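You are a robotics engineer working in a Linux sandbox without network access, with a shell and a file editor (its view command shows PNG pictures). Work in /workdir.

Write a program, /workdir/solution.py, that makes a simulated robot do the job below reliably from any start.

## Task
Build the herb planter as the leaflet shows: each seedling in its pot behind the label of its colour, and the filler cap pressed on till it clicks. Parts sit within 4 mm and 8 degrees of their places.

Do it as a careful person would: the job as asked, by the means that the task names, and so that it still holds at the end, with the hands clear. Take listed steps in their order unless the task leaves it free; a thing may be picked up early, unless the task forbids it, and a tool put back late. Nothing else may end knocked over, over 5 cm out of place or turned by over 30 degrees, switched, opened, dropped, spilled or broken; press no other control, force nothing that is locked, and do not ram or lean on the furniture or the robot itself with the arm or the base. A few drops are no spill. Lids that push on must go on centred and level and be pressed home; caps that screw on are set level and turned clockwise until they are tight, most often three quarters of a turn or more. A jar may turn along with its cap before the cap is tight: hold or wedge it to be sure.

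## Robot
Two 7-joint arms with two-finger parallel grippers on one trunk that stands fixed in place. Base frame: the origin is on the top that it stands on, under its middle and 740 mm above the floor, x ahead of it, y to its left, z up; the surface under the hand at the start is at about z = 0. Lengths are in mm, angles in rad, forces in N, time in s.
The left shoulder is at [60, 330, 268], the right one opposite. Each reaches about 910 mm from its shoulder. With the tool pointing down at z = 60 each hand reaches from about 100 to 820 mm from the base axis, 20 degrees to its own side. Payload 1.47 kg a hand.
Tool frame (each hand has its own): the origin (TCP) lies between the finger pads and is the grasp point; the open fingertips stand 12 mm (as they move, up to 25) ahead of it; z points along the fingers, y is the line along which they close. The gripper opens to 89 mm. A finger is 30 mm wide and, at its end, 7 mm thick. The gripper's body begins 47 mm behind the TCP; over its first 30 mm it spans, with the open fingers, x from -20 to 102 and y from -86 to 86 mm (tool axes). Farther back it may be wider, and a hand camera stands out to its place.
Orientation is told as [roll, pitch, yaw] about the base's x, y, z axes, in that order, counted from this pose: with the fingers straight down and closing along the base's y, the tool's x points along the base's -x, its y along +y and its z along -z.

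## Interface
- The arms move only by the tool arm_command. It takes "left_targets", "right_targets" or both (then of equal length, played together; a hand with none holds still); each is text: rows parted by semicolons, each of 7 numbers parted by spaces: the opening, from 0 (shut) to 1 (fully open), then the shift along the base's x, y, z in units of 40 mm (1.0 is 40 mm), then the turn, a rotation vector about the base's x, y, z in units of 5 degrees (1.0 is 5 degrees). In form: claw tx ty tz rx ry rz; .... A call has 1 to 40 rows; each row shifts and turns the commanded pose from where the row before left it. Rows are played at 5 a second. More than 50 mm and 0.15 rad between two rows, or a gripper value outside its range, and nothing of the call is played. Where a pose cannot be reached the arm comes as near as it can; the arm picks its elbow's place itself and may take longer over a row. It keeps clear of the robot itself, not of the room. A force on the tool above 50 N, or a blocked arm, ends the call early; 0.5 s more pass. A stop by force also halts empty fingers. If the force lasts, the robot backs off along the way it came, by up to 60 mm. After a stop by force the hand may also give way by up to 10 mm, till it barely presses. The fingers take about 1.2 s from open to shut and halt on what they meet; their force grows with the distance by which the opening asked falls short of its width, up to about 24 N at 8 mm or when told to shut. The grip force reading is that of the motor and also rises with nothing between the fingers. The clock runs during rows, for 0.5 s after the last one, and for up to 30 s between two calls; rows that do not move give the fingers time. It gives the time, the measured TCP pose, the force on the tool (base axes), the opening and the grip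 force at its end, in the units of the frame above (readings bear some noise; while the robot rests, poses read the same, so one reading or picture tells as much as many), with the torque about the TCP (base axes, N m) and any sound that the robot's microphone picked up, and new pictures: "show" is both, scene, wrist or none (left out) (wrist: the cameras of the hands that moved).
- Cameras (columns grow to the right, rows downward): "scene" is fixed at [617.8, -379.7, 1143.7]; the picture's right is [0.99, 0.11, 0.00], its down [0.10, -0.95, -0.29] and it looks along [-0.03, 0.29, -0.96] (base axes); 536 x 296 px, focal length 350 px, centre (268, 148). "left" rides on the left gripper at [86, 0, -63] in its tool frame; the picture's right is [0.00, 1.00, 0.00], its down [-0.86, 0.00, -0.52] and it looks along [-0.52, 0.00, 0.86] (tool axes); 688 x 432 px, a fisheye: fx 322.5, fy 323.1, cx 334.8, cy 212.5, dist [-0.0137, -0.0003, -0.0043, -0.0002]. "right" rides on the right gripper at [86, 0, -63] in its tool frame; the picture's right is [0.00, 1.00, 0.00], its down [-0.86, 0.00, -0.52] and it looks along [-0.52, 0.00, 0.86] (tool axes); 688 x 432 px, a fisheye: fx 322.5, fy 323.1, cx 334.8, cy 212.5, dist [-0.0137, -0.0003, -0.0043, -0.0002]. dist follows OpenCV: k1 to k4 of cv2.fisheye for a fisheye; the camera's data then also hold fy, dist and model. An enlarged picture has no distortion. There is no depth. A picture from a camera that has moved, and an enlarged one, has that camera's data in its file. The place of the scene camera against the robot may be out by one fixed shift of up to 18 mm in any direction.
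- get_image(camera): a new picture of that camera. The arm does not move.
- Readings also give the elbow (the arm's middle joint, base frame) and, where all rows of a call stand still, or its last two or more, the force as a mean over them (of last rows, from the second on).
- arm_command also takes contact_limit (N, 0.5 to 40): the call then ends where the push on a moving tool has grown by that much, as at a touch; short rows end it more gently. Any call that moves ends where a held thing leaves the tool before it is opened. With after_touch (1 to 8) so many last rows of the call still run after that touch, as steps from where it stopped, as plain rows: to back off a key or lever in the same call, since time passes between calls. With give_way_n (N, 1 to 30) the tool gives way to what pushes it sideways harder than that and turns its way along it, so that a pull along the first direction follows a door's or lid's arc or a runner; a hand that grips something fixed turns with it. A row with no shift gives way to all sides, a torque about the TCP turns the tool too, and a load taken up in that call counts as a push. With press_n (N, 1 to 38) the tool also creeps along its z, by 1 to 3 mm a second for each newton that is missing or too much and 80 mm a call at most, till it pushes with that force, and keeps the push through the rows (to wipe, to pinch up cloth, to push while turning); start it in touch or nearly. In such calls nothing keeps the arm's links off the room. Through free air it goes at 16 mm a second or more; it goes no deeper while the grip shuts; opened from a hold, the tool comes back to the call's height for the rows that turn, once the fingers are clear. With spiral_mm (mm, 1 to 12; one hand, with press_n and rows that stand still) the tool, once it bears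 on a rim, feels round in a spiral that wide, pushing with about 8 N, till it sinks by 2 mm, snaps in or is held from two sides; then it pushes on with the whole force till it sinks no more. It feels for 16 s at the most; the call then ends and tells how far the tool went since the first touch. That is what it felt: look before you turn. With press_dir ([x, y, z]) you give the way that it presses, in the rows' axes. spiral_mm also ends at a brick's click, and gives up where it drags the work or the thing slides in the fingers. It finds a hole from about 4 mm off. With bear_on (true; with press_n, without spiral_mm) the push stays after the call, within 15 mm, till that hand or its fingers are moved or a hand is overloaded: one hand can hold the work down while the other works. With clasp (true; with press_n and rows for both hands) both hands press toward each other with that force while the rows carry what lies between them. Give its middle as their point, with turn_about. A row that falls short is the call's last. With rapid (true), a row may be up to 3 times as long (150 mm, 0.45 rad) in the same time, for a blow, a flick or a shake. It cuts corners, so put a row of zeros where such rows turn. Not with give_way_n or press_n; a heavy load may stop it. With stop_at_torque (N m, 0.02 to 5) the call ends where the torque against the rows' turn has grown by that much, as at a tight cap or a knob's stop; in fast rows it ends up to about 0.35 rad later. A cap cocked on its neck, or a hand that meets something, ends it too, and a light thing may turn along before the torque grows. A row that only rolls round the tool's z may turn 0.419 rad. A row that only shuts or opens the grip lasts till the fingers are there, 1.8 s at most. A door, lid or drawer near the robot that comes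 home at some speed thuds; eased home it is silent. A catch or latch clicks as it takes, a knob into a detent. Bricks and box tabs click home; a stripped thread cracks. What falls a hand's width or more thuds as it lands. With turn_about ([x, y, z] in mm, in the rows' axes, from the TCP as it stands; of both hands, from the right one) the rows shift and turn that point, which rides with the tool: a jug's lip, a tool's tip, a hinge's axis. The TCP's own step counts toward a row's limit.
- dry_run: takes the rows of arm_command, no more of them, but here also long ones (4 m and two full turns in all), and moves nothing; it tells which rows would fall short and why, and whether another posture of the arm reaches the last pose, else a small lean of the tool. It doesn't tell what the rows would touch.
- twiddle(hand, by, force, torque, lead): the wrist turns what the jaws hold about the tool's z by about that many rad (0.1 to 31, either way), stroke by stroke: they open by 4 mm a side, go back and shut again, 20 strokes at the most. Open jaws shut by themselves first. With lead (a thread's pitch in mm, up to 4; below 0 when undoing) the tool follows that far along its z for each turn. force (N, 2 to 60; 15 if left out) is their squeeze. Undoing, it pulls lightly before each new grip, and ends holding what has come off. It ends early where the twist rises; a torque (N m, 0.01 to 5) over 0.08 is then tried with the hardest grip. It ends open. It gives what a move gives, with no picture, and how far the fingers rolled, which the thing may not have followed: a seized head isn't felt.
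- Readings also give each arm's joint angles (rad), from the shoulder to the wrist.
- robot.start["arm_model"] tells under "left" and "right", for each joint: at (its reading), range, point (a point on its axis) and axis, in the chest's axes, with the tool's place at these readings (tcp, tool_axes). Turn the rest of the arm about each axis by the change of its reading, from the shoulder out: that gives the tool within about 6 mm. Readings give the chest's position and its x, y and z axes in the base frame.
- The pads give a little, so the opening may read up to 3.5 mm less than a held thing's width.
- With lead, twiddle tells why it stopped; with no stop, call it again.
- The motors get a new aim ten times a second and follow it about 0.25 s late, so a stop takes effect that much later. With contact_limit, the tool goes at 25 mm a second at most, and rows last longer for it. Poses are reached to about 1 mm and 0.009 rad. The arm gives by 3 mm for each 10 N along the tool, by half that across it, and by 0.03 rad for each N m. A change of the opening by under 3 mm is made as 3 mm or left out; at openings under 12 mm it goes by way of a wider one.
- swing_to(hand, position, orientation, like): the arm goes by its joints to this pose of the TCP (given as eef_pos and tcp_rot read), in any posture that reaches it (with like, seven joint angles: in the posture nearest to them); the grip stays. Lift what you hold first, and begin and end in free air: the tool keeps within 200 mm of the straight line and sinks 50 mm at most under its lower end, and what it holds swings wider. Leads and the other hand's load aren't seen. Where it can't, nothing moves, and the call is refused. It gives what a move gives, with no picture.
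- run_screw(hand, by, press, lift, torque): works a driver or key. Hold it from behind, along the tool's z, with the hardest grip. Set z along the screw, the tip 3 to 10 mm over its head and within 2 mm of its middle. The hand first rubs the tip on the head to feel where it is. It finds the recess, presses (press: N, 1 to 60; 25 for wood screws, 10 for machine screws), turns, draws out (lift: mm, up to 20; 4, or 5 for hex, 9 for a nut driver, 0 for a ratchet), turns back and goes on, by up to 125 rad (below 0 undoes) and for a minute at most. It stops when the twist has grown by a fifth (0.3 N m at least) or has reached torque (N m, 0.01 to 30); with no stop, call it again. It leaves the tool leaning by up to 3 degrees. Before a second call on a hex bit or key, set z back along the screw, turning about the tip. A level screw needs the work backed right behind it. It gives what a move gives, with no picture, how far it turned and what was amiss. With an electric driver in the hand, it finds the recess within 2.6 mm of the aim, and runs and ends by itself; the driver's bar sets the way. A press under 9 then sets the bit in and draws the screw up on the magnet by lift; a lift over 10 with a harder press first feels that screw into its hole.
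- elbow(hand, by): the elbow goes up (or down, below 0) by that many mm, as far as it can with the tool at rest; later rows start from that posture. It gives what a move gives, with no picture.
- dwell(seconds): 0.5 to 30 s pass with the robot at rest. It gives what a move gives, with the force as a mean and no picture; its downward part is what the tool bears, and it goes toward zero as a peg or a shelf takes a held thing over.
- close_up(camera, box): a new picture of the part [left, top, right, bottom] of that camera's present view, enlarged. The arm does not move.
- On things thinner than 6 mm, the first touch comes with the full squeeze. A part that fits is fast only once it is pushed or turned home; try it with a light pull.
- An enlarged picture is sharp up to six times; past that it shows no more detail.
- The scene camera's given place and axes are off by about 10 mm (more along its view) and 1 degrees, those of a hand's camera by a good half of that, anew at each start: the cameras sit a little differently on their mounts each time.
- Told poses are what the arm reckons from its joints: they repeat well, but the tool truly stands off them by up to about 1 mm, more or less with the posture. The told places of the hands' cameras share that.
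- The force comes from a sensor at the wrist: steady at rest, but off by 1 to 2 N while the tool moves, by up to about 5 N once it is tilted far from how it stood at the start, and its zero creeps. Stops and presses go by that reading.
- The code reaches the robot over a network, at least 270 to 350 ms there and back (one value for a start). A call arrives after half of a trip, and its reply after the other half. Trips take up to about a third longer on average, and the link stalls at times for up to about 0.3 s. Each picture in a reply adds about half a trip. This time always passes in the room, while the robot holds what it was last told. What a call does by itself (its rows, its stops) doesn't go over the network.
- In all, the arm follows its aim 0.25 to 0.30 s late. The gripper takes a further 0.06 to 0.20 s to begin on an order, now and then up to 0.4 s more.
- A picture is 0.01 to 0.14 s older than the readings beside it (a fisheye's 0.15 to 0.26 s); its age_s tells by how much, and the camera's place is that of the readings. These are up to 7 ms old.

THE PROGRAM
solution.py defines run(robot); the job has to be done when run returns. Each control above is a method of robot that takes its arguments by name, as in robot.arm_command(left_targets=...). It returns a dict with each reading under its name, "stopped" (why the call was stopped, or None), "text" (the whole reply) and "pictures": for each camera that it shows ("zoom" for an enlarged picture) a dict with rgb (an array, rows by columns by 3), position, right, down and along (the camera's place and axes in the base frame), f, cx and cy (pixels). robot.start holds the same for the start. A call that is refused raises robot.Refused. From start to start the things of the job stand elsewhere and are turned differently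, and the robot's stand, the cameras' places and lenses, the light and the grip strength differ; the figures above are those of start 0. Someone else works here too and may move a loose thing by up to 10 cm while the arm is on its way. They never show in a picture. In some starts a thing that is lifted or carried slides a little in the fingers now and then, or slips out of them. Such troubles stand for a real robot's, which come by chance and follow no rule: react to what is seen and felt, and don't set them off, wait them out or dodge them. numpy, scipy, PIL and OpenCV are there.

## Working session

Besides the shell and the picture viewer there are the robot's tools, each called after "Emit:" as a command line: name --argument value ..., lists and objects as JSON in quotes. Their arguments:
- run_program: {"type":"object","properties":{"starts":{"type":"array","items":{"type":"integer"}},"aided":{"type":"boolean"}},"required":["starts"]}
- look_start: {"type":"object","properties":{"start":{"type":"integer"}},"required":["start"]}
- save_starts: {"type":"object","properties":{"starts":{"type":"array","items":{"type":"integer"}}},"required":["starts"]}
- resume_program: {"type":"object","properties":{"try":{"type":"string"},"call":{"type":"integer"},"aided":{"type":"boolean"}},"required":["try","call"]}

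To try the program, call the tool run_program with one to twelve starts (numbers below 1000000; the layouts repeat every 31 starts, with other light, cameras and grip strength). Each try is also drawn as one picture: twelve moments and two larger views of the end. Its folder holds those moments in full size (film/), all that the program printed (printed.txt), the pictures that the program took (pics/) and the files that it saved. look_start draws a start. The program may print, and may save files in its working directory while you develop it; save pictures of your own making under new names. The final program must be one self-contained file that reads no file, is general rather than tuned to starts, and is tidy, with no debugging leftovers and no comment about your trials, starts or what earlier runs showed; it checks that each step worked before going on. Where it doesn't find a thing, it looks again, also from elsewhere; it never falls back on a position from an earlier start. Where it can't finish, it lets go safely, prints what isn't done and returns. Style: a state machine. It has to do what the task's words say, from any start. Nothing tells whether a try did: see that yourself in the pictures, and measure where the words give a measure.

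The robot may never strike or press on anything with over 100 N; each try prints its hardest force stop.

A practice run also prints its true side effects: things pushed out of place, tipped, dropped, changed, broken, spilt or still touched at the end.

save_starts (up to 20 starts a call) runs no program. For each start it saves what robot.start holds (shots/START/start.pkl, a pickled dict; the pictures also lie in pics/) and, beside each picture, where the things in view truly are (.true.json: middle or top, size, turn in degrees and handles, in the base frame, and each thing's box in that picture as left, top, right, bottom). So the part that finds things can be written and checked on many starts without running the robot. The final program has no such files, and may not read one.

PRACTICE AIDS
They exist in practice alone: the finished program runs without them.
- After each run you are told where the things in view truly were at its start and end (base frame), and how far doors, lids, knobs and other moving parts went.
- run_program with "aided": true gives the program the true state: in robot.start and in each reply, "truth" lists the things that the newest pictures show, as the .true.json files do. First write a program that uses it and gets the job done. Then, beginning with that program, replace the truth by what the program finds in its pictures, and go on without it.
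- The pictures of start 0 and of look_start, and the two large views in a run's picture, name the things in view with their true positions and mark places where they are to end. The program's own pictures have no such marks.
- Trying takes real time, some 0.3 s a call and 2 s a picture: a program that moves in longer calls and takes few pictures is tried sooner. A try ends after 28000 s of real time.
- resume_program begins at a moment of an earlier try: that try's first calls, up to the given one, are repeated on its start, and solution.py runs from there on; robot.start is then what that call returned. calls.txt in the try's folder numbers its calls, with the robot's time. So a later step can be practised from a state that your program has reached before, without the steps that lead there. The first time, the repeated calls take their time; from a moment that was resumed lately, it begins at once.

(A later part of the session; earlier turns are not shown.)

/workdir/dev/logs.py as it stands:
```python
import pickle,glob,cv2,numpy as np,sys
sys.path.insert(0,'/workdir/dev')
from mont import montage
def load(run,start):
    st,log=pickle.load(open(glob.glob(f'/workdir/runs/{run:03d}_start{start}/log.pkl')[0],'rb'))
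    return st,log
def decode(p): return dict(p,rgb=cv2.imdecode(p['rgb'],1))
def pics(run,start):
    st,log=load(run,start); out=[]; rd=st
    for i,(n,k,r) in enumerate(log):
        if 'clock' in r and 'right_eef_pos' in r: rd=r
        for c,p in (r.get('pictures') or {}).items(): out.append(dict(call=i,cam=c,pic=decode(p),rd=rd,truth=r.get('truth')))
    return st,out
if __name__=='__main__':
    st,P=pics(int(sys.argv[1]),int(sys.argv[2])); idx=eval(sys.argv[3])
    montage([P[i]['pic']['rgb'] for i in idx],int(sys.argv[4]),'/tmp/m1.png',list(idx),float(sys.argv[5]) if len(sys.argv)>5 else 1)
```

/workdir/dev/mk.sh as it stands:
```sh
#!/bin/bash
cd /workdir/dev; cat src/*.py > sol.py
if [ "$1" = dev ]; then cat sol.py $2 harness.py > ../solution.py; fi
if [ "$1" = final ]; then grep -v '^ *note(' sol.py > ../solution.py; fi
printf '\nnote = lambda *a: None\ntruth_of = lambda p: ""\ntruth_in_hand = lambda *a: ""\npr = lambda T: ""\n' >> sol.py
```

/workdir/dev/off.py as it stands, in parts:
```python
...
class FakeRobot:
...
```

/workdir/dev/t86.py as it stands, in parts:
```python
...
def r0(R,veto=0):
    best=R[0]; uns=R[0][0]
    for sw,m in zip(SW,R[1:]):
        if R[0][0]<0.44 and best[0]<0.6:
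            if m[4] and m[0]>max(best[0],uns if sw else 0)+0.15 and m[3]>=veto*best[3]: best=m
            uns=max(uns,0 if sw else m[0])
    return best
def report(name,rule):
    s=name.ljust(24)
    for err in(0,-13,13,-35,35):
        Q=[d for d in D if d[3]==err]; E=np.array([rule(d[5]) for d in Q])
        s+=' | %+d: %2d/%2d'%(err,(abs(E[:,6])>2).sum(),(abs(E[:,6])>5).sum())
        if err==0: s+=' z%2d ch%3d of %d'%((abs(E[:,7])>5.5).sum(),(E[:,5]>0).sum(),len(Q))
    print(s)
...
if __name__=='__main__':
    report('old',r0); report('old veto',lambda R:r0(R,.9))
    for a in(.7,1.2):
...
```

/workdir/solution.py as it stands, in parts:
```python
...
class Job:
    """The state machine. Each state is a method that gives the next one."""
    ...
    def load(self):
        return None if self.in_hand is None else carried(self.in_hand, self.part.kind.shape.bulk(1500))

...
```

```bash
cd /workdir/dev; cat > t87.py <<'E'
from t86 import *
def rule2(R,a,m1,m2,gate,own):
    ok=R[:,4]>0; ok[0]=True
    sw=R[:,5]>3
    if gate and R[0,0]>=gate: ok&=sw; ok[0]=True
    if own: ok&=sw|(R[:,0]>R[0,0]+own); ok[0]=True
    okc=R[:,4]>0; okc[0]=True
    merit=R[:,0]*R[:,2]/max(R[0,2],100)+a*R[:,3]/max(R[okc,3].max(),1)-m1-m2*sw; merit[0]+=m1; merit[~ok]=-9
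    return R[np.argmax(merit)]
report('old',r0); report('old veto',lambda R:r0(R,.9))
report('merit',lambda R:rule2(R,.7,.15,.12,0,0))
report('gate .44',lambda R:rule2(R,.7,.15,.12,.44,0))
report('gate .5',lambda R:rule2(R,.7,.15,.12,.5,0))
report('own .15',lambda R:rule2(R,.7,.15,.12,0,.15))
report('own .1',lambda R:rule2(R,.7,.15,.12,0,.1))
report('m .27 0',lambda R:rule2(R,.7,.27,0,0,0))
report('m .22 .05',lambda R:rule2(R,.7,.22,.05,0,0))
E
timeout 100 python3 t87.py
```

```text
old                      | +0:  8/ 5 z 4 ch 56 of 496 | -13: 45/40 | +13: 40/16 | -35: 57/56 | +35: 28/24
old veto                 | +0:  3/ 0 z 4 ch 56 of 496 | -13: 45/40 | +13: 37/17 | -35: 57/56 | +35: 29/24
merit                    | +0:  3/ 0 z 7 ch134 of 496 | -13: 11/ 8 | +13: 51/39 | -35: 14/12 | +35: 14/10
gate .44                 | +0: 11/ 3 z 2 ch 67 of 496 | -13: 10/ 7 | +13: 51/39 | -35: 14/12 | +35: 14/10
gate .5                  | +0:  9/ 1 z 2 ch102 of 496 | -13: 11/ 8 | +13: 51/39 | -35: 14/12 | +35: 14/10
own .15                  | +0:  3/ 0 z 7 ch129 of 496 | -13: 11/ 8 | +13: 51/40 | -35: 14/12 | +35: 14/10
own .1                   | +0:  3/ 0 z 7 ch132 of 496 | -13: 11/ 8 | +13: 51/39 | -35: 14/12 | +35: 14/10
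m .27 0                  | +0: 10/ 3 z 3 ch 54 of 496 | -13: 10/ 7 | +13: 47/40 | -35: 11/ 5 | +35: 13/ 9
m .22 .05                | +0:  5/ 0 z 6 ch 76 of 496 | -13: 11/ 8 | +13: 47/39 | -35: 11/ 6 | +35: 14/10
```

```bash
cd /workdir/dev; ./mk.sh final; python3 lint.py ../solution.py; awk 'length>120' ../solution.py | head; grep -n "note(\|truth\|debug" ../solution.py | head; wc -l ../solution.py; cp ../solution.py final_v10.py; rm -rf src_v10; cp -r src src_v10
cat > t88.py <<'E'
import pickle, importlib.util
from off import FakeRobot
spec=importlib.util.spec_from_file_location('s','/workdir/solution.py'); s=importlib.util.module_from_spec(spec); import sys; sys.modules['s']=s; spec.loader.exec_module(s)
for n in (49,94):
    st=pickle.load(open('/workdir/shots/%d/start.pkl'%n,'rb')); j=s.Job(FakeRobot(st)); print(n,(s.inv(s.CAMERA_MOUNT)@j.arm.mount).round(3)[:3].tolist())
E
timeout 100 python3 t88.py
```

```text
unused global run
undefined set()
2066 ../solution.py
49 [[1.0, 0.001, -0.001, -0.5], [-0.001, 1.0, 0.0, 0.291], [0.001, -0.0, 1.0, 0.292]]
94 [[1.0, -0.001, -0.0, -0.0], [0.001, 1.0, -0.002, 0.665], [0.0, 0.002, 1.0, 5.7]]
```

Emit:
run_program --starts '[94,100,101,102,103,104,105]'

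```text
start 94: the program ran to its end; ended at 867 s after 441 calls; force stops 0; side effects: none; picture: runs/055_start94/film.png
truly, at the start (base frame, mm): glazed trough middle [383.0, -182.0, 34.0], turned -110.0 degrees; planter deck middle [430.0, 41.0, 32.0], turned 0.0 degrees; clay herb pot middle [226.0, 85.0, 30.0], turned -40.0 degrees; sweet basil seedling middle [620.0, -24.0, 44.0], turned 0.0 degrees; sweet basil label middle [692.0, -119.0, 31.0], turned 0.0 degrees; herb cloche middle [101.0, 153.0, 45.0], turned -169.0 degrees; clay herb pot middle [225.0, -24.0, 30.0], turned 0.0 degrees; red perilla seedling middle [620.0, -119.0, 44.0], turned 0.0 degrees; red perilla label middle [692.0, 71.0, 31.0], turned 0.0 degrees; herb cloche middle [115.0, -24.0, 50.0], turned 0.0 degrees; clay herb pot middle [225.0, -119.0, 30.0], turned 0.0 degrees; golden marjoram seedling middle [620.0, 71.0, 44.0], turned 0.0 degrees; golden marjoram label middle [692.0, -24.0, 31.0], turned 0.0 degrees; herb cloche middle [115.0, -119.0, 50.0], turned 0.0 degrees; water gauge middle [765.0, 26.0, 48.0], turned 0.0 degrees; filler cap middle [765.0, -74.0, 20.0], turned 0.0 degrees
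truly, at the end (base frame, mm): glazed trough middle [429.0, -274.0, 25.0], turned 180.0 degrees; planter deck middle [430.0, -274.0, 52.0], turned 0.0 degrees; clay herb pot middle [406.0, -259.0, 42.0], turned -40.0 degrees; sweet basil seedling middle [336.0, -261.0, 60.0], turned -1.0 degrees; sweet basil label middle [334.0, -311.0, 69.0], turned 0.0 degrees; herb cloche middle [406.0, -259.0, 88.0], turned -170.0 degrees; clay herb pot middle [336.0, -260.0, 42.0], turned 0.0 degrees; red perilla seedling middle [406.0, -259.0, 60.0], turned 0.0 degrees; red perilla label middle [405.0, -311.0, 69.0], turned 0.0 degrees; herb cloche middle [337.0, -259.0, 88.0], turned 0.0 degrees; clay herb pot middle [475.0, -259.0, 42.0], turned -1.0 degrees; golden marjoram seedling middle [475.0, -260.0, 60.0], turned 1.0 degrees; golden marjoram label middle [475.0, -310.0, 69.0], turned 0.0 degrees; herb cloche middle [476.0, -260.0, 88.0], turned 0.0 degrees; water gauge middle [534.0, -248.0, 58.0], turned 0.0 degrees; filler cap middle [534.0, -296.0, 62.0], turned 44.0 degrees
The herb planter is built.

start 100: the program ran to its end; ended at 825 s after 424 calls; force stops 0; side effects: none; picture: runs/055_start100/film.png
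truly, at the start (base frame, mm): glazed trough middle [398.0, -188.0, 33.0], turned -74.0 degrees; planter deck middle [430.0, 41.0, 32.0], turned 0.0 degrees; clay herb pot middle [225.0, 71.0, 30.0], turned 0.0 degrees; sweet basil seedling middle [620.0, -24.0, 44.0], turned 0.0 degrees; sweet basil label middle [692.0, -119.0, 31.0], turned 0.0 degrees; herb cloche middle [95.0, 155.0, 44.0], turned -78.0 degrees; clay herb pot middle [225.0, -24.0, 30.0], turned 0.0 degrees; red perilla seedling middle [620.0, -119.0, 44.0], turned 0.0 degrees; red perilla label middle [692.0, 71.0, 31.0], turned 0.0 degrees; herb cloche middle [115.0, -24.0, 50.0], turned 0.0 degrees; clay herb pot middle [225.0, -119.0, 30.0], turned 0.0 degrees; golden marjoram seedling middle [620.0, 71.0, 44.0], turned 0.0 degrees; golden marjoram label middle [692.0, -24.0, 31.0], turned 0.0 degrees; herb cloche middle [115.0, -119.0, 50.0], turned 0.0 degrees; water gauge middle [765.0, 26.0, 48.0], turned 0.0 degrees; filler cap middle [717.0, -71.0, 20.0], turned 7.0 degrees
truly, at the end (base frame, mm): glazed trough middle [429.0, -278.0, 25.0], turned 0.0 degrees; planter deck middle [430.0, -278.0, 52.0], turned 0.0 degrees; clay herb pot middle [405.0, -265.0, 42.0], turned 1.0 degrees; sweet basil seedling middle [336.0, -266.0, 60.0], turned 1.0 degrees; sweet basil label middle [334.0, -316.0, 69.0], turned 0.0 degrees; herb cloche middle [405.0, -265.0, 88.0], turned -77.0 degrees; clay herb pot middle [335.0, -265.0, 42.0], turned 0.0 degrees; red perilla seedling middle [405.0, -266.0, 60.0], turned 3.0 degrees; red perilla label middle [404.0, -314.0, 69.0], turned 0.0 degrees; herb cloche middle [337.0, -265.0, 88.0], turned 0.0 degrees; clay herb pot middle [475.0,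 -265.0, 42.0], turned -2.0 degrees; golden marjoram seedling middle [475.0, -266.0, 60.0], turned -1.0 degrees; golden marjoram label middle [475.0, -316.0, 69.0], turned 0.0 degrees; herb cloche middle [476.0, -264.0, 88.0], turned 0.0 degrees; water gauge middle [534.0, -252.0, 58.0], turned 0.0 degrees; filler cap middle [534.0, -301.0, 62.0], turned -55.0 degrees
The herb planter is built.

start 101: the program ran to its end; ended at 778 s after 412 calls; force stops 0; side effects: none; picture: runs/055_start101/film.png
truly, at the start (base frame, mm): glazed trough middle [405.0, -156.0, 35.0], turned 45.0 degrees; planter deck middle [430.0, 41.0, 32.0], turned 0.0 degrees; clay herb pot middle [225.0, 71.0, 30.0], turned 0.0 degrees; sweet basil seedling middle [620.0, -24.0, 44.0], turned 0.0 degrees; sweet basil label middle [692.0, -119.0, 31.0], turned 0.0 degrees; herb cloche middle [103.0, 151.0, 40.0], turned -75.0 degrees; clay herb pot middle [225.0, -24.0, 30.0], turned 0.0 degrees; red perilla seedling middle [620.0, -119.0, 44.0], turned 0.0 degrees; red perilla label middle [692.0, 71.0, 31.0], turned 0.0 degrees; herb cloche middle [130.0, 49.0, 50.0], turned -100.0 degrees; clay herb pot middle [225.0, -119.0, 30.0], turned 0.0 degrees; golden marjoram seedling middle [638.0, 74.0, 44.0], turned 170.0 degrees; golden marjoram label middle [692.0, -24.0, 31.0], turned 0.0 degrees; herb cloche middle [122.0, -202.0, 40.0], turned 122.0 degrees; water gauge middle [765.0, 26.0, 48.0], turned 0.0 degrees; filler cap middle [745.0, -70.0, 20.0], turned -105.0 degrees
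truly, at the end (base frame, mm): glazed trough middle [430.0, -284.0, 25.0], turned 0.0 degrees; planter deck middle [430.0, -284.0, 52.0], turned 0.0 degrees; clay herb pot middle [336.0, -269.0, 42.0], turned -1.0 degrees; sweet basil seedling middle [337.0, -269.0, 60.0], turned 1.0 degrees; sweet basil label middle [335.0, -319.0, 69.0], turned 0.0 degrees; herb cloche middle [405.0, -269.0, 88.0], turned -75.0 degrees; clay herb pot middle [405.0, -269.0, 42.0], turned 0.0 degrees; red perilla seedling middle [406.0, -269.0, 60.0], turned -2.0 degrees; red perilla label middle [405.0, -320.0, 69.0], turned 0.0 degrees; herb cloche middle [337.0, -269.0, 88.0], turned -100.0 degrees; clay herb pot middle [476.0, -270.0, 42.0], turned -1.0 degrees; golden marjoram seedling middle [475.0, -269.0, 60.0], turned 169.0 degrees; golden marjoram label middle [475.0, -320.0, 69.0], turned 0.0 degrees; herb cloche middle [476.0, -270.0, 88.0], turned 121.0 degrees; water gauge middle [535.0, -258.0, 58.0], turned 0.0 degrees; filler cap middle [534.0, -306.0, 62.0], turned -91.0 degrees
The herb planter is built.

start 102: the program ran to its end; ended at 851 s after 449 calls; force stops 0; side effects: none; picture: runs/055_start102/film.png
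truly, at the start (base frame, mm): glazed trough middle [392.0, -203.0, 33.0], turned -113.0 degrees; planter deck middle [430.0, 41.0, 32.0], turned 0.0 degrees; clay herb pot middle [225.0, 71.0, 30.0], turned 0.0 degrees; sweet basil seedling middle [620.0, -24.0, 44.0], turned 0.0 degrees; sweet basil label middle [692.0, -119.0, 31.0], turned 0.0 degrees; herb cloche middle [140.0, 74.0, 50.0], turned -75.0 degrees; clay herb pot middle [225.0, -24.0, 30.0], turned 0.0 degrees; red perilla seedling middle [620.0, -119.0, 44.0], turned 0.0 degrees; red perilla label middle [692.0, 71.0, 31.0], turned 0.0 degrees; herb cloche middle [115.0, -24.0, 50.0], turned 0.0 degrees; clay herb pot middle [225.0, -119.0, 30.0], turned 0.0 degrees; golden marjoram seedling middle [623.0, 90.0, 44.0], turned -171.0 degrees; golden marjoram label middle [692.0, -24.0, 31.0], turned 0.0 degrees; herb cloche middle [99.0, -207.0, 40.0], turned 154.0 degrees; water gauge middle [765.0, 26.0, 48.0], turned 0.0 degrees; filler cap middle [765.0, -74.0, 20.0], turned 0.0 degrees
truly, at the end (base frame, mm): glazed trough middle [437.0, -277.0, 25.0], turned -180.0 degrees; planter deck middle [438.0, -277.0, 52.0], turned 0.0 degrees; clay herb pot middle [344.0, -263.0, 42.0], turned 0.0 degrees; sweet basil seedling middle [344.0, -264.0, 60.0], turned 0.0 degrees; sweet basil label middle [344.0, -313.0, 69.0], turned 0.0 degrees; herb cloche middle [345.0, -263.0, 88.0], turned -75.0 degrees; clay herb pot middle [414.0, -263.0, 42.0], turned 0.0 degrees; red perilla seedling middle [415.0, -264.0, 60.0], turned 2.0 degrees; red perilla label middle [414.0, -313.0, 69.0], turned 0.0 degrees; herb cloche middle [415.0, -262.0, 88.0], turned 0.0 degrees; clay herb pot middle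 [484.0, -263.0, 42.0], turned 0.0 degrees; golden marjoram seedling middle [483.0, -262.0, 60.0], turned -173.0 degrees; golden marjoram label middle [484.0, -315.0, 69.0], turned 0.0 degrees; herb cloche middle [484.0, -263.0, 88.0], turned 154.0 degrees; water gauge middle [542.0, -251.0, 58.0], turned 1.0 degrees; filler cap middle [542.0, -299.0, 62.0], turned -45.0 degrees
The deck does not sit as it should.
The herb planter is built.

start 103: the program ran to its end; ended at 1079 s after 546 calls; force stops 0; side effects: none; picture: runs/055_start103/film.png
truly, at the start (base frame, mm): glazed trough middle [417.0, -199.0, 33.0], turned 97.0 degrees; planter deck middle [430.0, 41.0, 32.0], turned 0.0 degrees; clay herb pot middle [225.0, 71.0, 30.0], turned 0.0 degrees; sweet basil seedling middle [638.0, -18.0, 44.0], turned 0.0 degrees; sweet basil label middle [692.0, -119.0, 31.0], turned 0.0 degrees; herb cloche middle [133.0, 116.0, 50.0], turned -94.0 degrees; clay herb pot middle [225.0, -24.0, 30.0], turned 0.0 degrees; red perilla seedling middle [620.0, -119.0, 44.0], turned 0.0 degrees; red perilla label middle [692.0, 71.0, 31.0], turned 0.0 degrees; herb cloche middle [115.0, -24.0, 50.0], turned 0.0 degrees; clay herb pot middle [225.0, -119.0, 30.0], turned 0.0 degrees; golden marjoram seedling middle [638.0, 89.0, 44.0], turned 106.0 degrees; golden marjoram label middle [692.0, -24.0, 31.0], turned 0.0 degrees; herb cloche middle [115.0, -119.0, 50.0], turned 0.0 degrees; water gauge middle [765.0, 26.0, 48.0], turned 0.0 degrees; filler cap middle [765.0, -74.0, 20.0], turned 0.0 degrees
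truly, at the end (base frame, mm): glazed trough middle [430.0, -275.0, 25.0], turned 0.0 degrees; planter deck middle [431.0, -274.0, 52.0], turned 0.0 degrees; clay herb pot middle [336.0, -261.0, 42.0], turned 0.0 degrees; sweet basil seedling middle [337.0, -261.0, 60.0], turned 0.0 degrees; sweet basil label middle [336.0, -312.0, 69.0], turned 0.0 degrees; herb cloche middle [337.0, -260.0, 88.0], turned -95.0 degrees; clay herb pot middle [406.0, -261.0, 42.0], turned -6.0 degrees; red perilla seedling middle [406.0, -261.0, 60.0], turned -3.0 degrees; red perilla label middle [406.0, -312.0, 69.0], turned 0.0 degrees; herb cloche middle [406.0, -260.0, 88.0], turned 0.0 degrees; clay herb pot middle [475.0, -260.0, 42.0], turned 0.0 degrees; golden marjoram seedling middle [476.0, -260.0, 60.0], turned 99.0 degrees; golden marjoram label middle [476.0, -313.0, 69.0], turned 0.0 degrees; herb cloche middle [476.0, -261.0, 88.0], turned 0.0 degrees; water gauge middle [534.0, -248.0, 58.0], turned 0.0 degrees; filler cap middle [535.0, -297.0, 62.0], turned -15.0 degrees
The trough has slipped from the fingers.
The trough does not sit as it should.
The deck is set down for a new grip.
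The yellow seedling has slipped from the fingers.
The yellow seedling has slipped from the fingers.
The herb planter is built.

start 104: the program ran to its end; ended at 936 s after 476 calls; force stops 0; side effects: none; picture: runs/055_start104/film.png
truly, at the start (base frame, mm): glazed trough middle [430.0, -96.0, 35.0], turned 0.0 degrees; planter deck middle [430.0, 41.0, 32.0], turned 0.0 degrees; clay herb pot middle [225.0, 71.0, 30.0], turned 0.0 degrees; sweet basil seedling middle [620.0, -24.0, 44.0], turned 0.0 degrees; sweet basil label middle [692.0, -119.0, 31.0], turned 0.0 degrees; herb cloche middle [147.0, 118.0, 50.0], turned -30.0 degrees; clay herb pot middle [225.0, -24.0, 30.0], turned 0.0 degrees; red perilla seedling middle [620.0, -119.0, 44.0], turned 0.0 degrees; red perilla label middle [692.0, 71.0, 31.0], turned 0.0 degrees; herb cloche middle [115.0, -24.0, 50.0], turned 0.0 degrees; clay herb pot middle [225.0, -119.0, 30.0], turned 0.0 degrees; golden marjoram seedling middle [620.0, 71.0, 44.0], turned 0.0 degrees; golden marjoram label middle [692.0, -24.0, 31.0], turned 0.0 degrees; herb cloche middle [118.0, -216.0, 40.0], turned -52.0 degrees; water gauge middle [765.0, 26.0, 48.0], turned 0.0 degrees; filler cap middle [765.0, -74.0, 20.0], turned 0.0 degrees
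truly, at the end (base frame, mm): glazed trough middle [430.0, -279.0, 25.0], turned 0.0 degrees; planter deck middle [431.0, -279.0, 52.0], turned 0.0 degrees; clay herb pot middle [337.0, -265.0, 42.0], turned 0.0 degrees; sweet basil seedling middle [337.0, -265.0, 60.0], turned -2.0 degrees; sweet basil label middle [336.0, -316.0, 69.0], turned 0.0 degrees; herb cloche middle [337.0, -265.0, 88.0], turned -30.0 degrees; clay herb pot middle [406.0, -264.0, 42.0], turned -1.0 degrees; red perilla seedling middle [407.0, -265.0, 60.0], turned -2.0 degrees; red perilla label middle [406.0, -315.0, 69.0], turned 0.0 degrees; herb cloche middle [407.0, -264.0, 88.0], turned -1.0 degrees; clay herb pot middle [476.0, -266.0, 42.0], turned 0.0 degrees; golden marjoram seedling middle [475.0, -266.0, 60.0], turned 7.0 degrees; golden marjoram label middle [475.0, -315.0, 69.0], turned 0.0 degrees; herb cloche middle [476.0, -266.0, 88.0], turned -52.0 degrees; water gauge middle [535.0, -253.0, 58.0], turned 0.0 degrees; filler cap middle [534.0, -301.0, 62.0], turned -15.0 degrees
The deck does not sit as it should.
The herb planter is built.

start 105: the program ran to its end; ended at 823 s after 419 calls; force stops 0; side effects: none; picture: runs/055_start105/film.png
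truly, at the start (base frame, mm): glazed trough middle [430.0, -96.0, 35.0], turned 0.0 degrees; planter deck middle [430.0, 41.0, 32.0], turned 0.0 degrees; clay herb pot middle [225.0, 71.0, 30.0], turned 0.0 degrees; sweet basil seedling middle [620.0, -24.0, 44.0], turned 0.0 degrees; sweet basil label middle [692.0, -119.0, 31.0], turned 0.0 degrees; herb cloche middle [59.0, 148.0, 45.0], turned 173.0 degrees; clay herb pot middle [225.0, -24.0, 30.0], turned 0.0 degrees; red perilla seedling middle [620.0, -119.0, 44.0], turned 0.0 degrees; red perilla label middle [692.0, 71.0, 31.0], turned 0.0 degrees; herb cloche middle [115.0, -24.0, 50.0], turned 0.0 degrees; clay herb pot middle [225.0, -119.0, 30.0], turned 0.0 degrees; golden marjoram seedling middle [628.0, 85.0, 44.0], turned -97.0 degrees; golden marjoram label middle [692.0, -24.0, 31.0], turned 0.0 degrees; herb cloche middle [115.0, -119.0, 50.0], turned 0.0 degrees; water gauge middle [765.0, 26.0, 48.0], turned 0.0 degrees; filler cap middle [753.0, -76.0, 20.0], turned 99.0 degrees
truly, at the end (base frame, mm): glazed trough middle [426.0, -278.0, 25.0], turned 1.0 degrees; planter deck middle [427.0, -279.0, 52.0], turned 1.0 degrees; clay herb pot middle [332.0, -266.0, 42.0], turned 0.0 degrees; sweet basil seedling middle [333.0, -266.0, 60.0], turned 2.0 degrees; sweet basil label middle [332.0, -316.0, 69.0], turned 0.0 degrees; herb cloche middle [473.0, -264.0, 88.0], turned 172.0 degrees; clay herb pot middle [402.0, -264.0, 42.0], turned -5.0 degrees; red perilla seedling middle [402.0, -265.0, 60.0], turned 2.0 degrees; red perilla label middle [402.0, -317.0, 69.0], turned 1.0 degrees; herb cloche middle [333.0, -266.0, 88.0], turned 1.0 degrees; clay herb pot middle [472.0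, -264.0, 42.0], turned 1.0 degrees; golden marjoram seedling middle [471.0, -264.0, 60.0], turned -98.0 degrees; golden marjoram label middle [473.0, -315.0, 69.0], turned 1.0 degrees; herb cloche middle [403.0, -264.0, 88.0], turned 1.0 degrees; water gauge middle [531.0, -251.0, 58.0], turned 1.0 degrees; filler cap middle [531.0, -299.0, 62.0], turned 101.0 degrees
The herb planter is built.
```

```bash
cd /workdir; cmp solution.py dev/final_v10.py && echo "solution = v10"; ls runs | tail -8
```

```text
solution = v10
054_start94
055_start100
055_start101
055_start102
055_start103
055_start104
055_start105
055_start94
```

View /workdir/runs/055_start103/film.png

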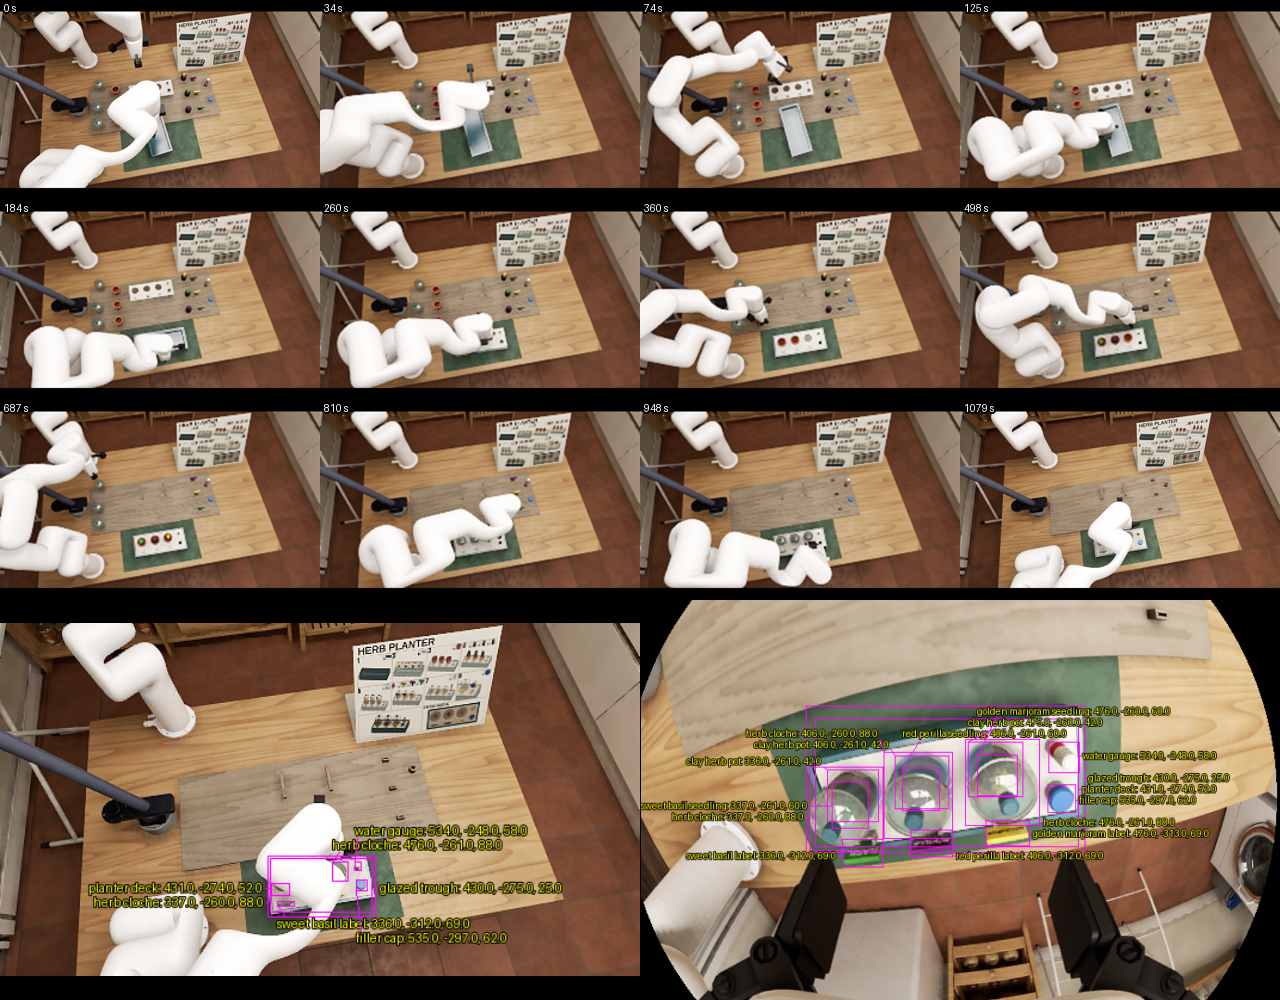

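Emit:
run_program --starts '[106,107,108,109,110,111]'

```text
start 106: the program ran to its end; ended at 897 s after 471 calls; force stops 0; side effects: none; picture: runs/056_start106/film.png
truly, at the start (base frame, mm): glazed trough middle [434.0, -173.0, 34.0], turned 73.0 degrees; planter deck middle [430.0, 41.0, 32.0], turned 0.0 degrees; clay herb pot middle [225.0, 71.0, 30.0], turned 0.0 degrees; sweet basil seedling middle [620.0, -24.0, 44.0], turned 0.0 degrees; sweet basil label middle [692.0, -119.0, 31.0], turned 0.0 degrees; herb cloche middle [126.0, 105.0, 50.0], turned 98.0 degrees; clay herb pot middle [225.0, -24.0, 30.0], turned 0.0 degrees; red perilla seedling middle [620.0, -119.0, 44.0], turned 0.0 degrees; red perilla label middle [692.0, 71.0, 31.0], turned 0.0 degrees; herb cloche middle [115.0, -24.0, 50.0], turned 0.0 degrees; clay herb pot middle [225.0, -119.0, 30.0], turned 0.0 degrees; golden marjoram seedling middle [620.0, 71.0, 44.0], turned 0.0 degrees; golden marjoram label middle [692.0, -24.0, 31.0], turned 0.0 degrees; herb cloche middle [165.0, -210.0, 40.0], turned 165.0 degrees; water gauge middle [765.0, 26.0, 48.0], turned 0.0 degrees; filler cap middle [765.0, -74.0, 20.0], turned 0.0 degrees
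truly, at the end (base frame, mm): glazed trough middle [427.0, -277.0, 25.0], turned 0.0 degrees; planter deck middle [428.0, -277.0, 52.0], turned 0.0 degrees; clay herb pot middle [333.0, -262.0, 42.0], turned 0.0 degrees; sweet basil seedling middle [334.0, -263.0, 60.0], turned 30.0 degrees; sweet basil label middle [333.0, -314.0, 69.0], turned 0.0 degrees; herb cloche middle [334.0, -262.0, 88.0], turned 98.0 degrees; clay herb pot middle [403.0, -262.0, 42.0], turned 0.0 degrees; red perilla seedling middle [404.0, -262.0, 60.0], turned 1.0 degrees; red perilla label middle [403.0, -315.0, 69.0], turned 0.0 degrees; herb cloche middle [404.0, -263.0, 88.0], turned 6.0 degrees; clay herb pot middle [472.0, -262.0, 42.0], turned 1.0 degrees; golden marjoram seedling middle [472.0, -263.0, 60.0], turned 0.0 degrees; golden marjoram label middle [473.0, -313.0, 69.0], turned 0.0 degrees; herb cloche middle [473.0, -263.0, 88.0], turned 162.0 degrees; water gauge middle [532.0, -251.0, 58.0], turned 1.0 degrees; filler cap middle [532.0, -299.0, 62.0], turned 42.0 degrees
The green seedling has slipped from the fingers.
The herb planter is built.

start 107: the program ran to its end; ended at 888 s after 526 calls; force stops 0; side effects: none; picture: runs/056_start107/film.png
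truly, at the start (base frame, mm): glazed trough middle [430.0, -96.0, 35.0], turned 0.0 degrees; planter deck middle [430.0, 41.0, 32.0], turned 0.0 degrees; clay herb pot middle [225.0, 71.0, 30.0], turned 0.0 degrees; sweet basil seedling middle [620.0, -24.0, 44.0], turned 0.0 degrees; sweet basil label middle [692.0, -119.0, 31.0], turned 0.0 degrees; herb cloche middle [86.0, 224.0, 28.0], turned 114.0 degrees; clay herb pot middle [225.0, -24.0, 30.0], turned 0.0 degrees; red perilla seedling middle [620.0, -119.0, 44.0], turned 0.0 degrees; red perilla label middle [692.0, 71.0, 31.0], turned 0.0 degrees; herb cloche middle [115.0, -24.0, 50.0], turned 0.0 degrees; clay herb pot middle [225.0, -119.0, 30.0], turned 0.0 degrees; golden marjoram seedling middle [621.0, 85.0, 44.0], turned 71.0 degrees; golden marjoram label middle [692.0, -24.0, 31.0], turned 0.0 degrees; herb cloche middle [115.0, -119.0, 50.0], turned 0.0 degrees; water gauge middle [765.0, 26.0, 48.0], turned 0.0 degrees; filler cap middle [749.0, -75.0, 20.0], turned -171.0 degrees
truly, at the end (base frame, mm): glazed trough middle [428.0, -279.0, 25.0], turned 1.0 degrees; planter deck middle [429.0, -279.0, 52.0], turned 1.0 degrees; clay herb pot middle [333.0, -265.0, 42.0], turned 0.0 degrees; sweet basil seedling middle [335.0, -266.0, 60.0], turned -1.0 degrees; sweet basil label middle [692.0, -119.0, 31.0], turned 0.0 degrees; herb cloche middle [86.0, 224.0, 28.0], turned 114.0 degrees; clay herb pot middle [404.0, -266.0, 42.0], turned 3.0 degrees; red perilla seedling middle [404.0, -266.0, 60.0], turned 2.0 degrees; red perilla label middle [692.0, 71.0, 31.0], turned 0.0 degrees; herb cloche middle [334.0, -266.0, 88.0], turned 0.0 degrees; clay herb pot middle [474.0, -265.0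, 42.0], turned 1.0 degrees; golden marjoram seedling middle [474.0, -265.0, 60.0], turned 73.0 degrees; golden marjoram label middle [692.0, -24.0, 31.0], turned 0.0 degrees; herb cloche middle [403.0, -266.0, 88.0], turned 0.0 degrees; water gauge middle [765.0, 26.0, 48.0], turned 0.0 degrees; filler cap middle [749.0, -75.0, 20.0], turned -171.0 degrees
Cannot go on: the cloche will not go into its place
Not done: cloche, green label, purple label, yellow label, gauge, cap, the cap's click

start 108: the program ran to its end; ended at 943 s after 485 calls; force stops 0; side effects: none; picture: runs/056_start108/film.png
truly, at the start (base frame, mm): glazed trough middle [430.0, -96.0, 35.0], turned 0.0 degrees; planter deck middle [430.0, 41.0, 32.0], turned 0.0 degrees; clay herb pot middle [225.0, 71.0, 30.0], turned 0.0 degrees; sweet basil seedling middle [630.0, -25.0, 44.0], turned -111.0 degrees; sweet basil label middle [692.0, -119.0, 31.0], turned 0.0 degrees; herb cloche middle [134.0, 88.0, 50.0], turned -27.0 degrees; clay herb pot middle [225.0, -24.0, 30.0], turned 0.0 degrees; red perilla seedling middle [620.0, -119.0, 44.0], turned 0.0 degrees; red perilla label middle [692.0, 71.0, 31.0], turned 0.0 degrees; herb cloche middle [115.0, -24.0, 50.0], turned 0.0 degrees; clay herb pot middle [225.0, -119.0, 30.0], turned 0.0 degrees; golden marjoram seedling middle [618.0, 86.0, 44.0], turned 100.0 degrees; golden marjoram label middle [692.0, -24.0, 31.0], turned 0.0 degrees; herb cloche middle [93.0, -206.0, 40.0], turned -134.0 degrees; water gauge middle [765.0, 26.0, 48.0], turned 0.0 degrees; filler cap middle [765.0, -74.0, 20.0], turned 0.0 degrees
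truly, at the end (base frame, mm): glazed trough middle [428.0, -280.0, 25.0], turned 0.0 degrees; planter deck middle [429.0, -281.0, 52.0], turned 0.0 degrees; clay herb pot middle [334.0, -268.0, 42.0], turned 2.0 degrees; sweet basil seedling middle [334.0, -269.0, 60.0], turned -112.0 degrees; sweet basil label middle [333.0, -318.0, 69.0], turned -1.0 degrees; herb cloche middle [335.0, -268.0, 88.0], turned -27.0 degrees; clay herb pot middle [404.0, -268.0, 42.0], turned 0.0 degrees; red perilla seedling middle [404.0, -268.0, 60.0], turned 1.0 degrees; red perilla label middle [404.0, -317.0, 69.0], turned 0.0 degrees; herb cloche middle [406.0, -268.0, 88.0], turned -2.0 degrees; clay herb pot middle [474.0, -267.0, 42.0], turned 0.0 degrees; golden marjoram seedling middle [474.0, -268.0, 60.0], turned 100.0 degrees; golden marjoram label middle [473.0, -317.0, 69.0], turned 0.0 degrees; herb cloche middle [475.0, -267.0, 88.0], turned -134.0 degrees; water gauge middle [533.0, -255.0, 58.0], turned 0.0 degrees; filler cap middle [533.0, -303.0, 62.0], turned -45.0 degrees
The pot has slipped from the fingers.
The purple label does not sit as it should.
The herb planter is built.

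start 109: the program ran to its end; ended at 940 s after 470 calls; force stops 0; side effects: none; picture: runs/056_start109/film.png
truly, at the start (base frame, mm): glazed trough middle [417.0, -218.0, 32.0], turned 124.0 degrees; planter deck middle [430.0, 41.0, 32.0], turned 0.0 degrees; clay herb pot middle [225.0, 71.0, 30.0], turned 0.0 degrees; sweet basil seedling middle [620.0, -24.0, 44.0], turned 0.0 degrees; sweet basil label middle [692.0, -119.0, 31.0], turned 0.0 degrees; herb cloche middle [74.0, 142.0, 45.0], turned 94.0 degrees; clay herb pot middle [225.0, -24.0, 30.0], turned 0.0 degrees; red perilla seedling middle [620.0, -119.0, 44.0], turned 0.0 degrees; red perilla label middle [692.0, 71.0, 31.0], turned 0.0 degrees; herb cloche middle [115.0, -24.0, 50.0], turned 0.0 degrees; clay herb pot middle [225.0, -119.0, 30.0], turned 0.0 degrees; golden marjoram seedling middle [618.0, 79.0, 44.0], turned 29.0 degrees; golden marjoram label middle [692.0, -24.0, 31.0], turned 0.0 degrees; herb cloche middle [153.0, -217.0, 40.0], turned -70.0 degrees; water gauge middle [765.0, 26.0, 48.0], turned 0.0 degrees; filler cap middle [765.0, -74.0, 20.0], turned 0.0 degrees
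truly, at the end (base frame, mm): glazed trough middle [432.0, -287.0, 25.0], turned -180.0 degrees; planter deck middle [433.0, -287.0, 52.0], turned 0.0 degrees; clay herb pot middle [478.0, -272.0, 42.0], turned -4.0 degrees; sweet basil seedling middle [337.0, -273.0, 60.0], turned 2.0 degrees; sweet basil label middle [339.0, -325.0, 69.0], turned 0.0 degrees; herb cloche middle [479.0, -272.0, 88.0], turned 63.0 degrees; clay herb pot middle [338.0, -274.0, 42.0], turned 0.0 degrees; red perilla seedling middle [408.0, -273.0, 60.0], turned 0.0 degrees; red perilla label middle [408.0, -324.0, 69.0], turned 0.0 degrees; herb cloche middle [339.0, -273.0, 88.0], turned 0.0 degrees; clay herb pot middle [408.0, -273.0, 42.0], turned 0.0 degrees; golden marjoram seedling middle [479.0, -273.0, 60.0], turned 28.0 degrees; golden marjoram label middle [479.0, -323.0, 69.0], turned 0.0 degrees; herb cloche middle [409.0, -273.0, 88.0], turned -70.0 degrees; water gauge middle [537.0, -261.0, 58.0], turned 0.0 degrees; filler cap middle [537.0, -309.0, 62.0], turned -45.0 degrees
The herb planter is built.

start 110: the program ran to its end; ended at 1048 s after 504 calls; force stops 0; side effects: none; picture: runs/056_start110/film.png
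truly, at the start (base frame, mm): glazed trough middle [434.0, -92.0, 35.0], turned 0.0 degrees; planter deck middle [434.0, 45.0, 32.0], turned 0.0 degrees; clay herb pot middle [229.0, 75.0, 30.0], turned 0.0 degrees; sweet basil seedling middle [624.0, -20.0, 44.0], turned 0.0 degrees; sweet basil label middle [696.0, -116.0, 31.0], turned 0.0 degrees; herb cloche middle [119.0, 75.0, 50.0], turned 0.0 degrees; clay herb pot middle [229.0, -20.0, 30.0], turned 0.0 degrees; red perilla seedling middle [624.0, -115.0, 44.0], turned 0.0 degrees; red perilla label middle [696.0, 74.0, 31.0], turned 0.0 degrees; herb cloche middle [119.0, -20.0, 50.0], turned 0.0 degrees; clay herb pot middle [229.0, -115.0, 30.0], turned 0.0 degrees; golden marjoram seedling middle [606.0, 79.0, 44.0], turned 11.0 degrees; golden marjoram label middle [696.0, -21.0, 31.0], turned 0.0 degrees; herb cloche middle [119.0, -115.0, 50.0], turned 0.0 degrees; water gauge middle [769.0, 29.0, 48.0], turned 0.0 degrees; filler cap middle [769.0, -71.0, 20.0], turned 0.0 degrees
truly, at the end (base frame, mm): glazed trough middle [428.0, -309.0, 25.0], turned -2.0 degrees; planter deck middle [429.0, -310.0, 52.0], turned -2.0 degrees; clay herb pot middle [335.0, -291.0, 42.0], turned -49.0 degrees; sweet basil seedling middle [335.0, -292.0, 60.0], turned -2.0 degrees; sweet basil label middle [332.0, -344.0, 69.0], turned -2.0 degrees; herb cloche middle [406.0, -294.0, 88.0], turned -2.0 degrees; clay herb pot middle [405.0, -294.0, 42.0], turned -2.0 degrees; red perilla seedling middle [406.0, -295.0, 60.0], turned -5.0 degrees; red perilla label middle [403.0, -346.0, 69.0], turned -1.0 degrees; herb cloche middle [336.0, -290.0, 88.0], turned -3.0 degrees; clay herb pot middle [475.0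, -297.0, 42.0], turned -2.0 degrees; golden marjoram seedling middle [475.0, -298.0, 60.0], turned 10.0 degrees; golden marjoram label middle [473.0, -348.0, 69.0], turned -2.0 degrees; herb cloche middle [476.0, -298.0, 88.0], turned -3.0 degrees; water gauge middle [534.0, -288.0, 58.0], turned -2.0 degrees; filler cap middle [532.0, -336.0, 62.0], turned -32.0 degrees
The purple label has slipped from the fingers.
The herb planter is built.

start 111: the program ran to its end; ended at 842 s after 418 calls; force stops 0; side effects: none; picture: runs/056_start111/film.png
truly, at the start (base frame, mm): glazed trough middle [430.0, -96.0, 35.0], turned 0.0 degrees; planter deck middle [430.0, 41.0, 32.0], turned 0.0 degrees; clay herb pot middle [225.0, 71.0, 30.0], turned 0.0 degrees; sweet basil seedling middle [620.0, -24.0, 44.0], turned 0.0 degrees; sweet basil label middle [692.0, -119.0, 31.0], turned 0.0 degrees; herb cloche middle [80.0, 148.0, 45.0], turned 114.0 degrees; clay herb pot middle [225.0, -24.0, 30.0], turned 0.0 degrees; red perilla seedling middle [620.0, -119.0, 44.0], turned 0.0 degrees; red perilla label middle [692.0, 71.0, 31.0], turned 0.0 degrees; herb cloche middle [113.0, 49.0, 50.0], turned 57.0 degrees; clay herb pot middle [225.0, -119.0, 30.0], turned 0.0 degrees; golden marjoram seedling middle [620.0, 71.0, 44.0], turned 0.0 degrees; golden marjoram label middle [692.0, -24.0, 31.0], turned 0.0 degrees; herb cloche middle [115.0, -205.0, 40.0], turned -162.0 degrees; water gauge middle [765.0, 26.0, 48.0], turned 0.0 degrees; filler cap middle [765.0, -74.0, 20.0], turned 0.0 degrees
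truly, at the end (base frame, mm): glazed trough middle [429.0, -278.0, 25.0], turned 0.0 degrees; planter deck middle [429.0, -278.0, 52.0], turned 0.0 degrees; clay herb pot middle [334.0, -265.0, 42.0], turned 0.0 degrees; sweet basil seedling middle [335.0, -264.0, 60.0], turned 1.0 degrees; sweet basil label middle [334.0, -316.0, 69.0], turned 0.0 degrees; herb cloche middle [405.0, -264.0, 88.0], turned 113.0 degrees; clay herb pot middle [404.0, -264.0, 42.0], turned 0.0 degrees; red perilla seedling middle [404.0, -264.0, 60.0], turned -1.0 degrees; red perilla label middle [403.0, -315.0, 69.0], turned 0.0 degrees; herb cloche middle [335.0, -264.0, 88.0], turned 58.0 degrees; clay herb pot middle [474.0, -264.0, 42.0], turned 0.0 degrees; golden marjoram seedling middle [474.0, -264.0, 60.0], turned -2.0 degrees; golden marjoram label middle [474.0, -316.0, 69.0], turned 0.0 degrees; herb cloche middle [475.0, -263.0, 88.0], turned -162.0 degrees; water gauge middle [533.0, -253.0, 58.0], turned 1.0 degrees; filler cap middle [533.0, -300.0, 62.0], turned 43.0 degrees
The herb planter is built.
```

```bash
cd /workdir/runs/056_start107; cat printed.txt; wc -l calls.txt; ls pics | wc -l; awk 'NR>=225' calls.txt | cut -c1-110 | head -130
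```

```text
Cannot go on: the cloche will not go into its place
Not done: cloche, green label, purple label, yellow label, gauge, cap, the cap's click
526 calls.txt
202
225 452.0 s arm_command
226 452.4 s get_image
227 454.4 s arm_command
228 454.8 s get_image
229 456.7 s arm_command
230 461.7 s arm_command
231 463.6 s arm_command
232 465.7 s arm_command
233 466.1 s get_image
234 468.7 s arm_command
235 469.2 s dry_run
236 475.6 s arm_command
237 475.9 s get_image
238 476.6 s dry_run
239 483.0 s arm_command
240 483.4 s get_image
241 486.2 s dry_run
242 491.4 s arm_command
243 492.7 s arm_command
244 493.1 s get_image
245 495.5 s arm_command
246 495.9 s get_image
247 498.1 s arm_command
248 500.3 s arm_command
249 502.5 s arm_command
250 502.9 s get_image
251 504.9 s arm_command
252 505.2 s get_image
253 509.8 s arm_command
254 510.2 s get_image
255 512.7 s arm_command
256 513.1 s get_image
257 515.1 s arm_command
258 518.6 s arm_command
259 520.4 s arm_command
260 522.5 s arm_command
261 522.8 s get_image
262 524.6 s dry_run
263 528.1 s arm_command
264 529.5 s arm_command
265 529.9 s get_image
266 532.3 s arm_command
267 532.7 s get_image
268 535.1 s arm_command
269 537.2 s arm_command
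270 539.1 s arm_command
271 539.5 s get_image
272 541.5 s arm_command
273 541.9 s get_image
274 546.5 s arm_command
275 549.2 s arm_command
276 549.6 s get_image
277 552.9 s arm_command
278 553.2 s get_image
279 555.2 s arm_command
280 558.6 s arm_command
281 560.3 s arm_command
282 562.5 s arm_command
283 562.9 s get_image
284 564.1 s dry_run
285 564.5 s dry_run
286 564.9 s dry_run
287 573.0 s arm_command
288 574.9 s arm_command
289 575.5 s dry_run
290 576.0 s dry_run
291 576.4 s dry_run
292 576.7 s dry_run
293 577.1 s dry_run
294 578.1 s dry_run
295 578.5 s dry_run
296 578.8 s dry_run
297 591.4 s dry_run
298 591.8 s dry_run
299 592.2 s dry_run
300 592.6 s dry_run
301 593.0 s dry_run
302 593.4 s dry_run
303 593.7 s dry_run
304 594.1 s dry_run
305 594.5 s dry_run
306 594.9 s dry_run
307 595.3 s dry_run
308 595.7 s dry_run
309 596.1 s dry_run
310 596.9 s dry_run
311 598.4 s arm_command
312 601.9 s swing_to
313 603.2 s arm_command
314 603.7 s dry_run
315 609.1 s arm_command
316 610.6 s arm_command
317 610.9 s get_image
318 612.0 s dry_run
319 613.3 s dry_run
320 613.7 s dry_run
321 614.2 s dry_run
322 614.6 s dry_run
323 615.0 s dry_run
324 615.4 s dry_run
325 616.4 s dry_run
326 616.8 s dry_run
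327 617.2 s dry_run
328 617.5 s dry_run
329 617.9 s dry_run
330 630.9 s dry_run
331 631.2 s dry_run
332 631.6 s dry_run
333 632.0 s dry_run
334 632.4 s dry_run
335 632.8 s dry_run
336 633.2 s dry_run
337 633.6 s dry_run
338 634.0 s dry_run
339 634.4 s dry_run
340 635.3 s dry_run
341 637.1 s arm_command
342 640.0 s swing_to
343 641.3 s arm_command
344 641.8 s dry_run
345 647.1 s arm_command
346 648.6 s arm_command
347 649.0 s get_image
348 651.1 s dry_run
349 651.5 s dry_run
350 652.0 s dry_run
351 652.4 s dry_run
352 652.8 s dry_run
353 653.2 s dry_run
354 654.2 s dry_run
```

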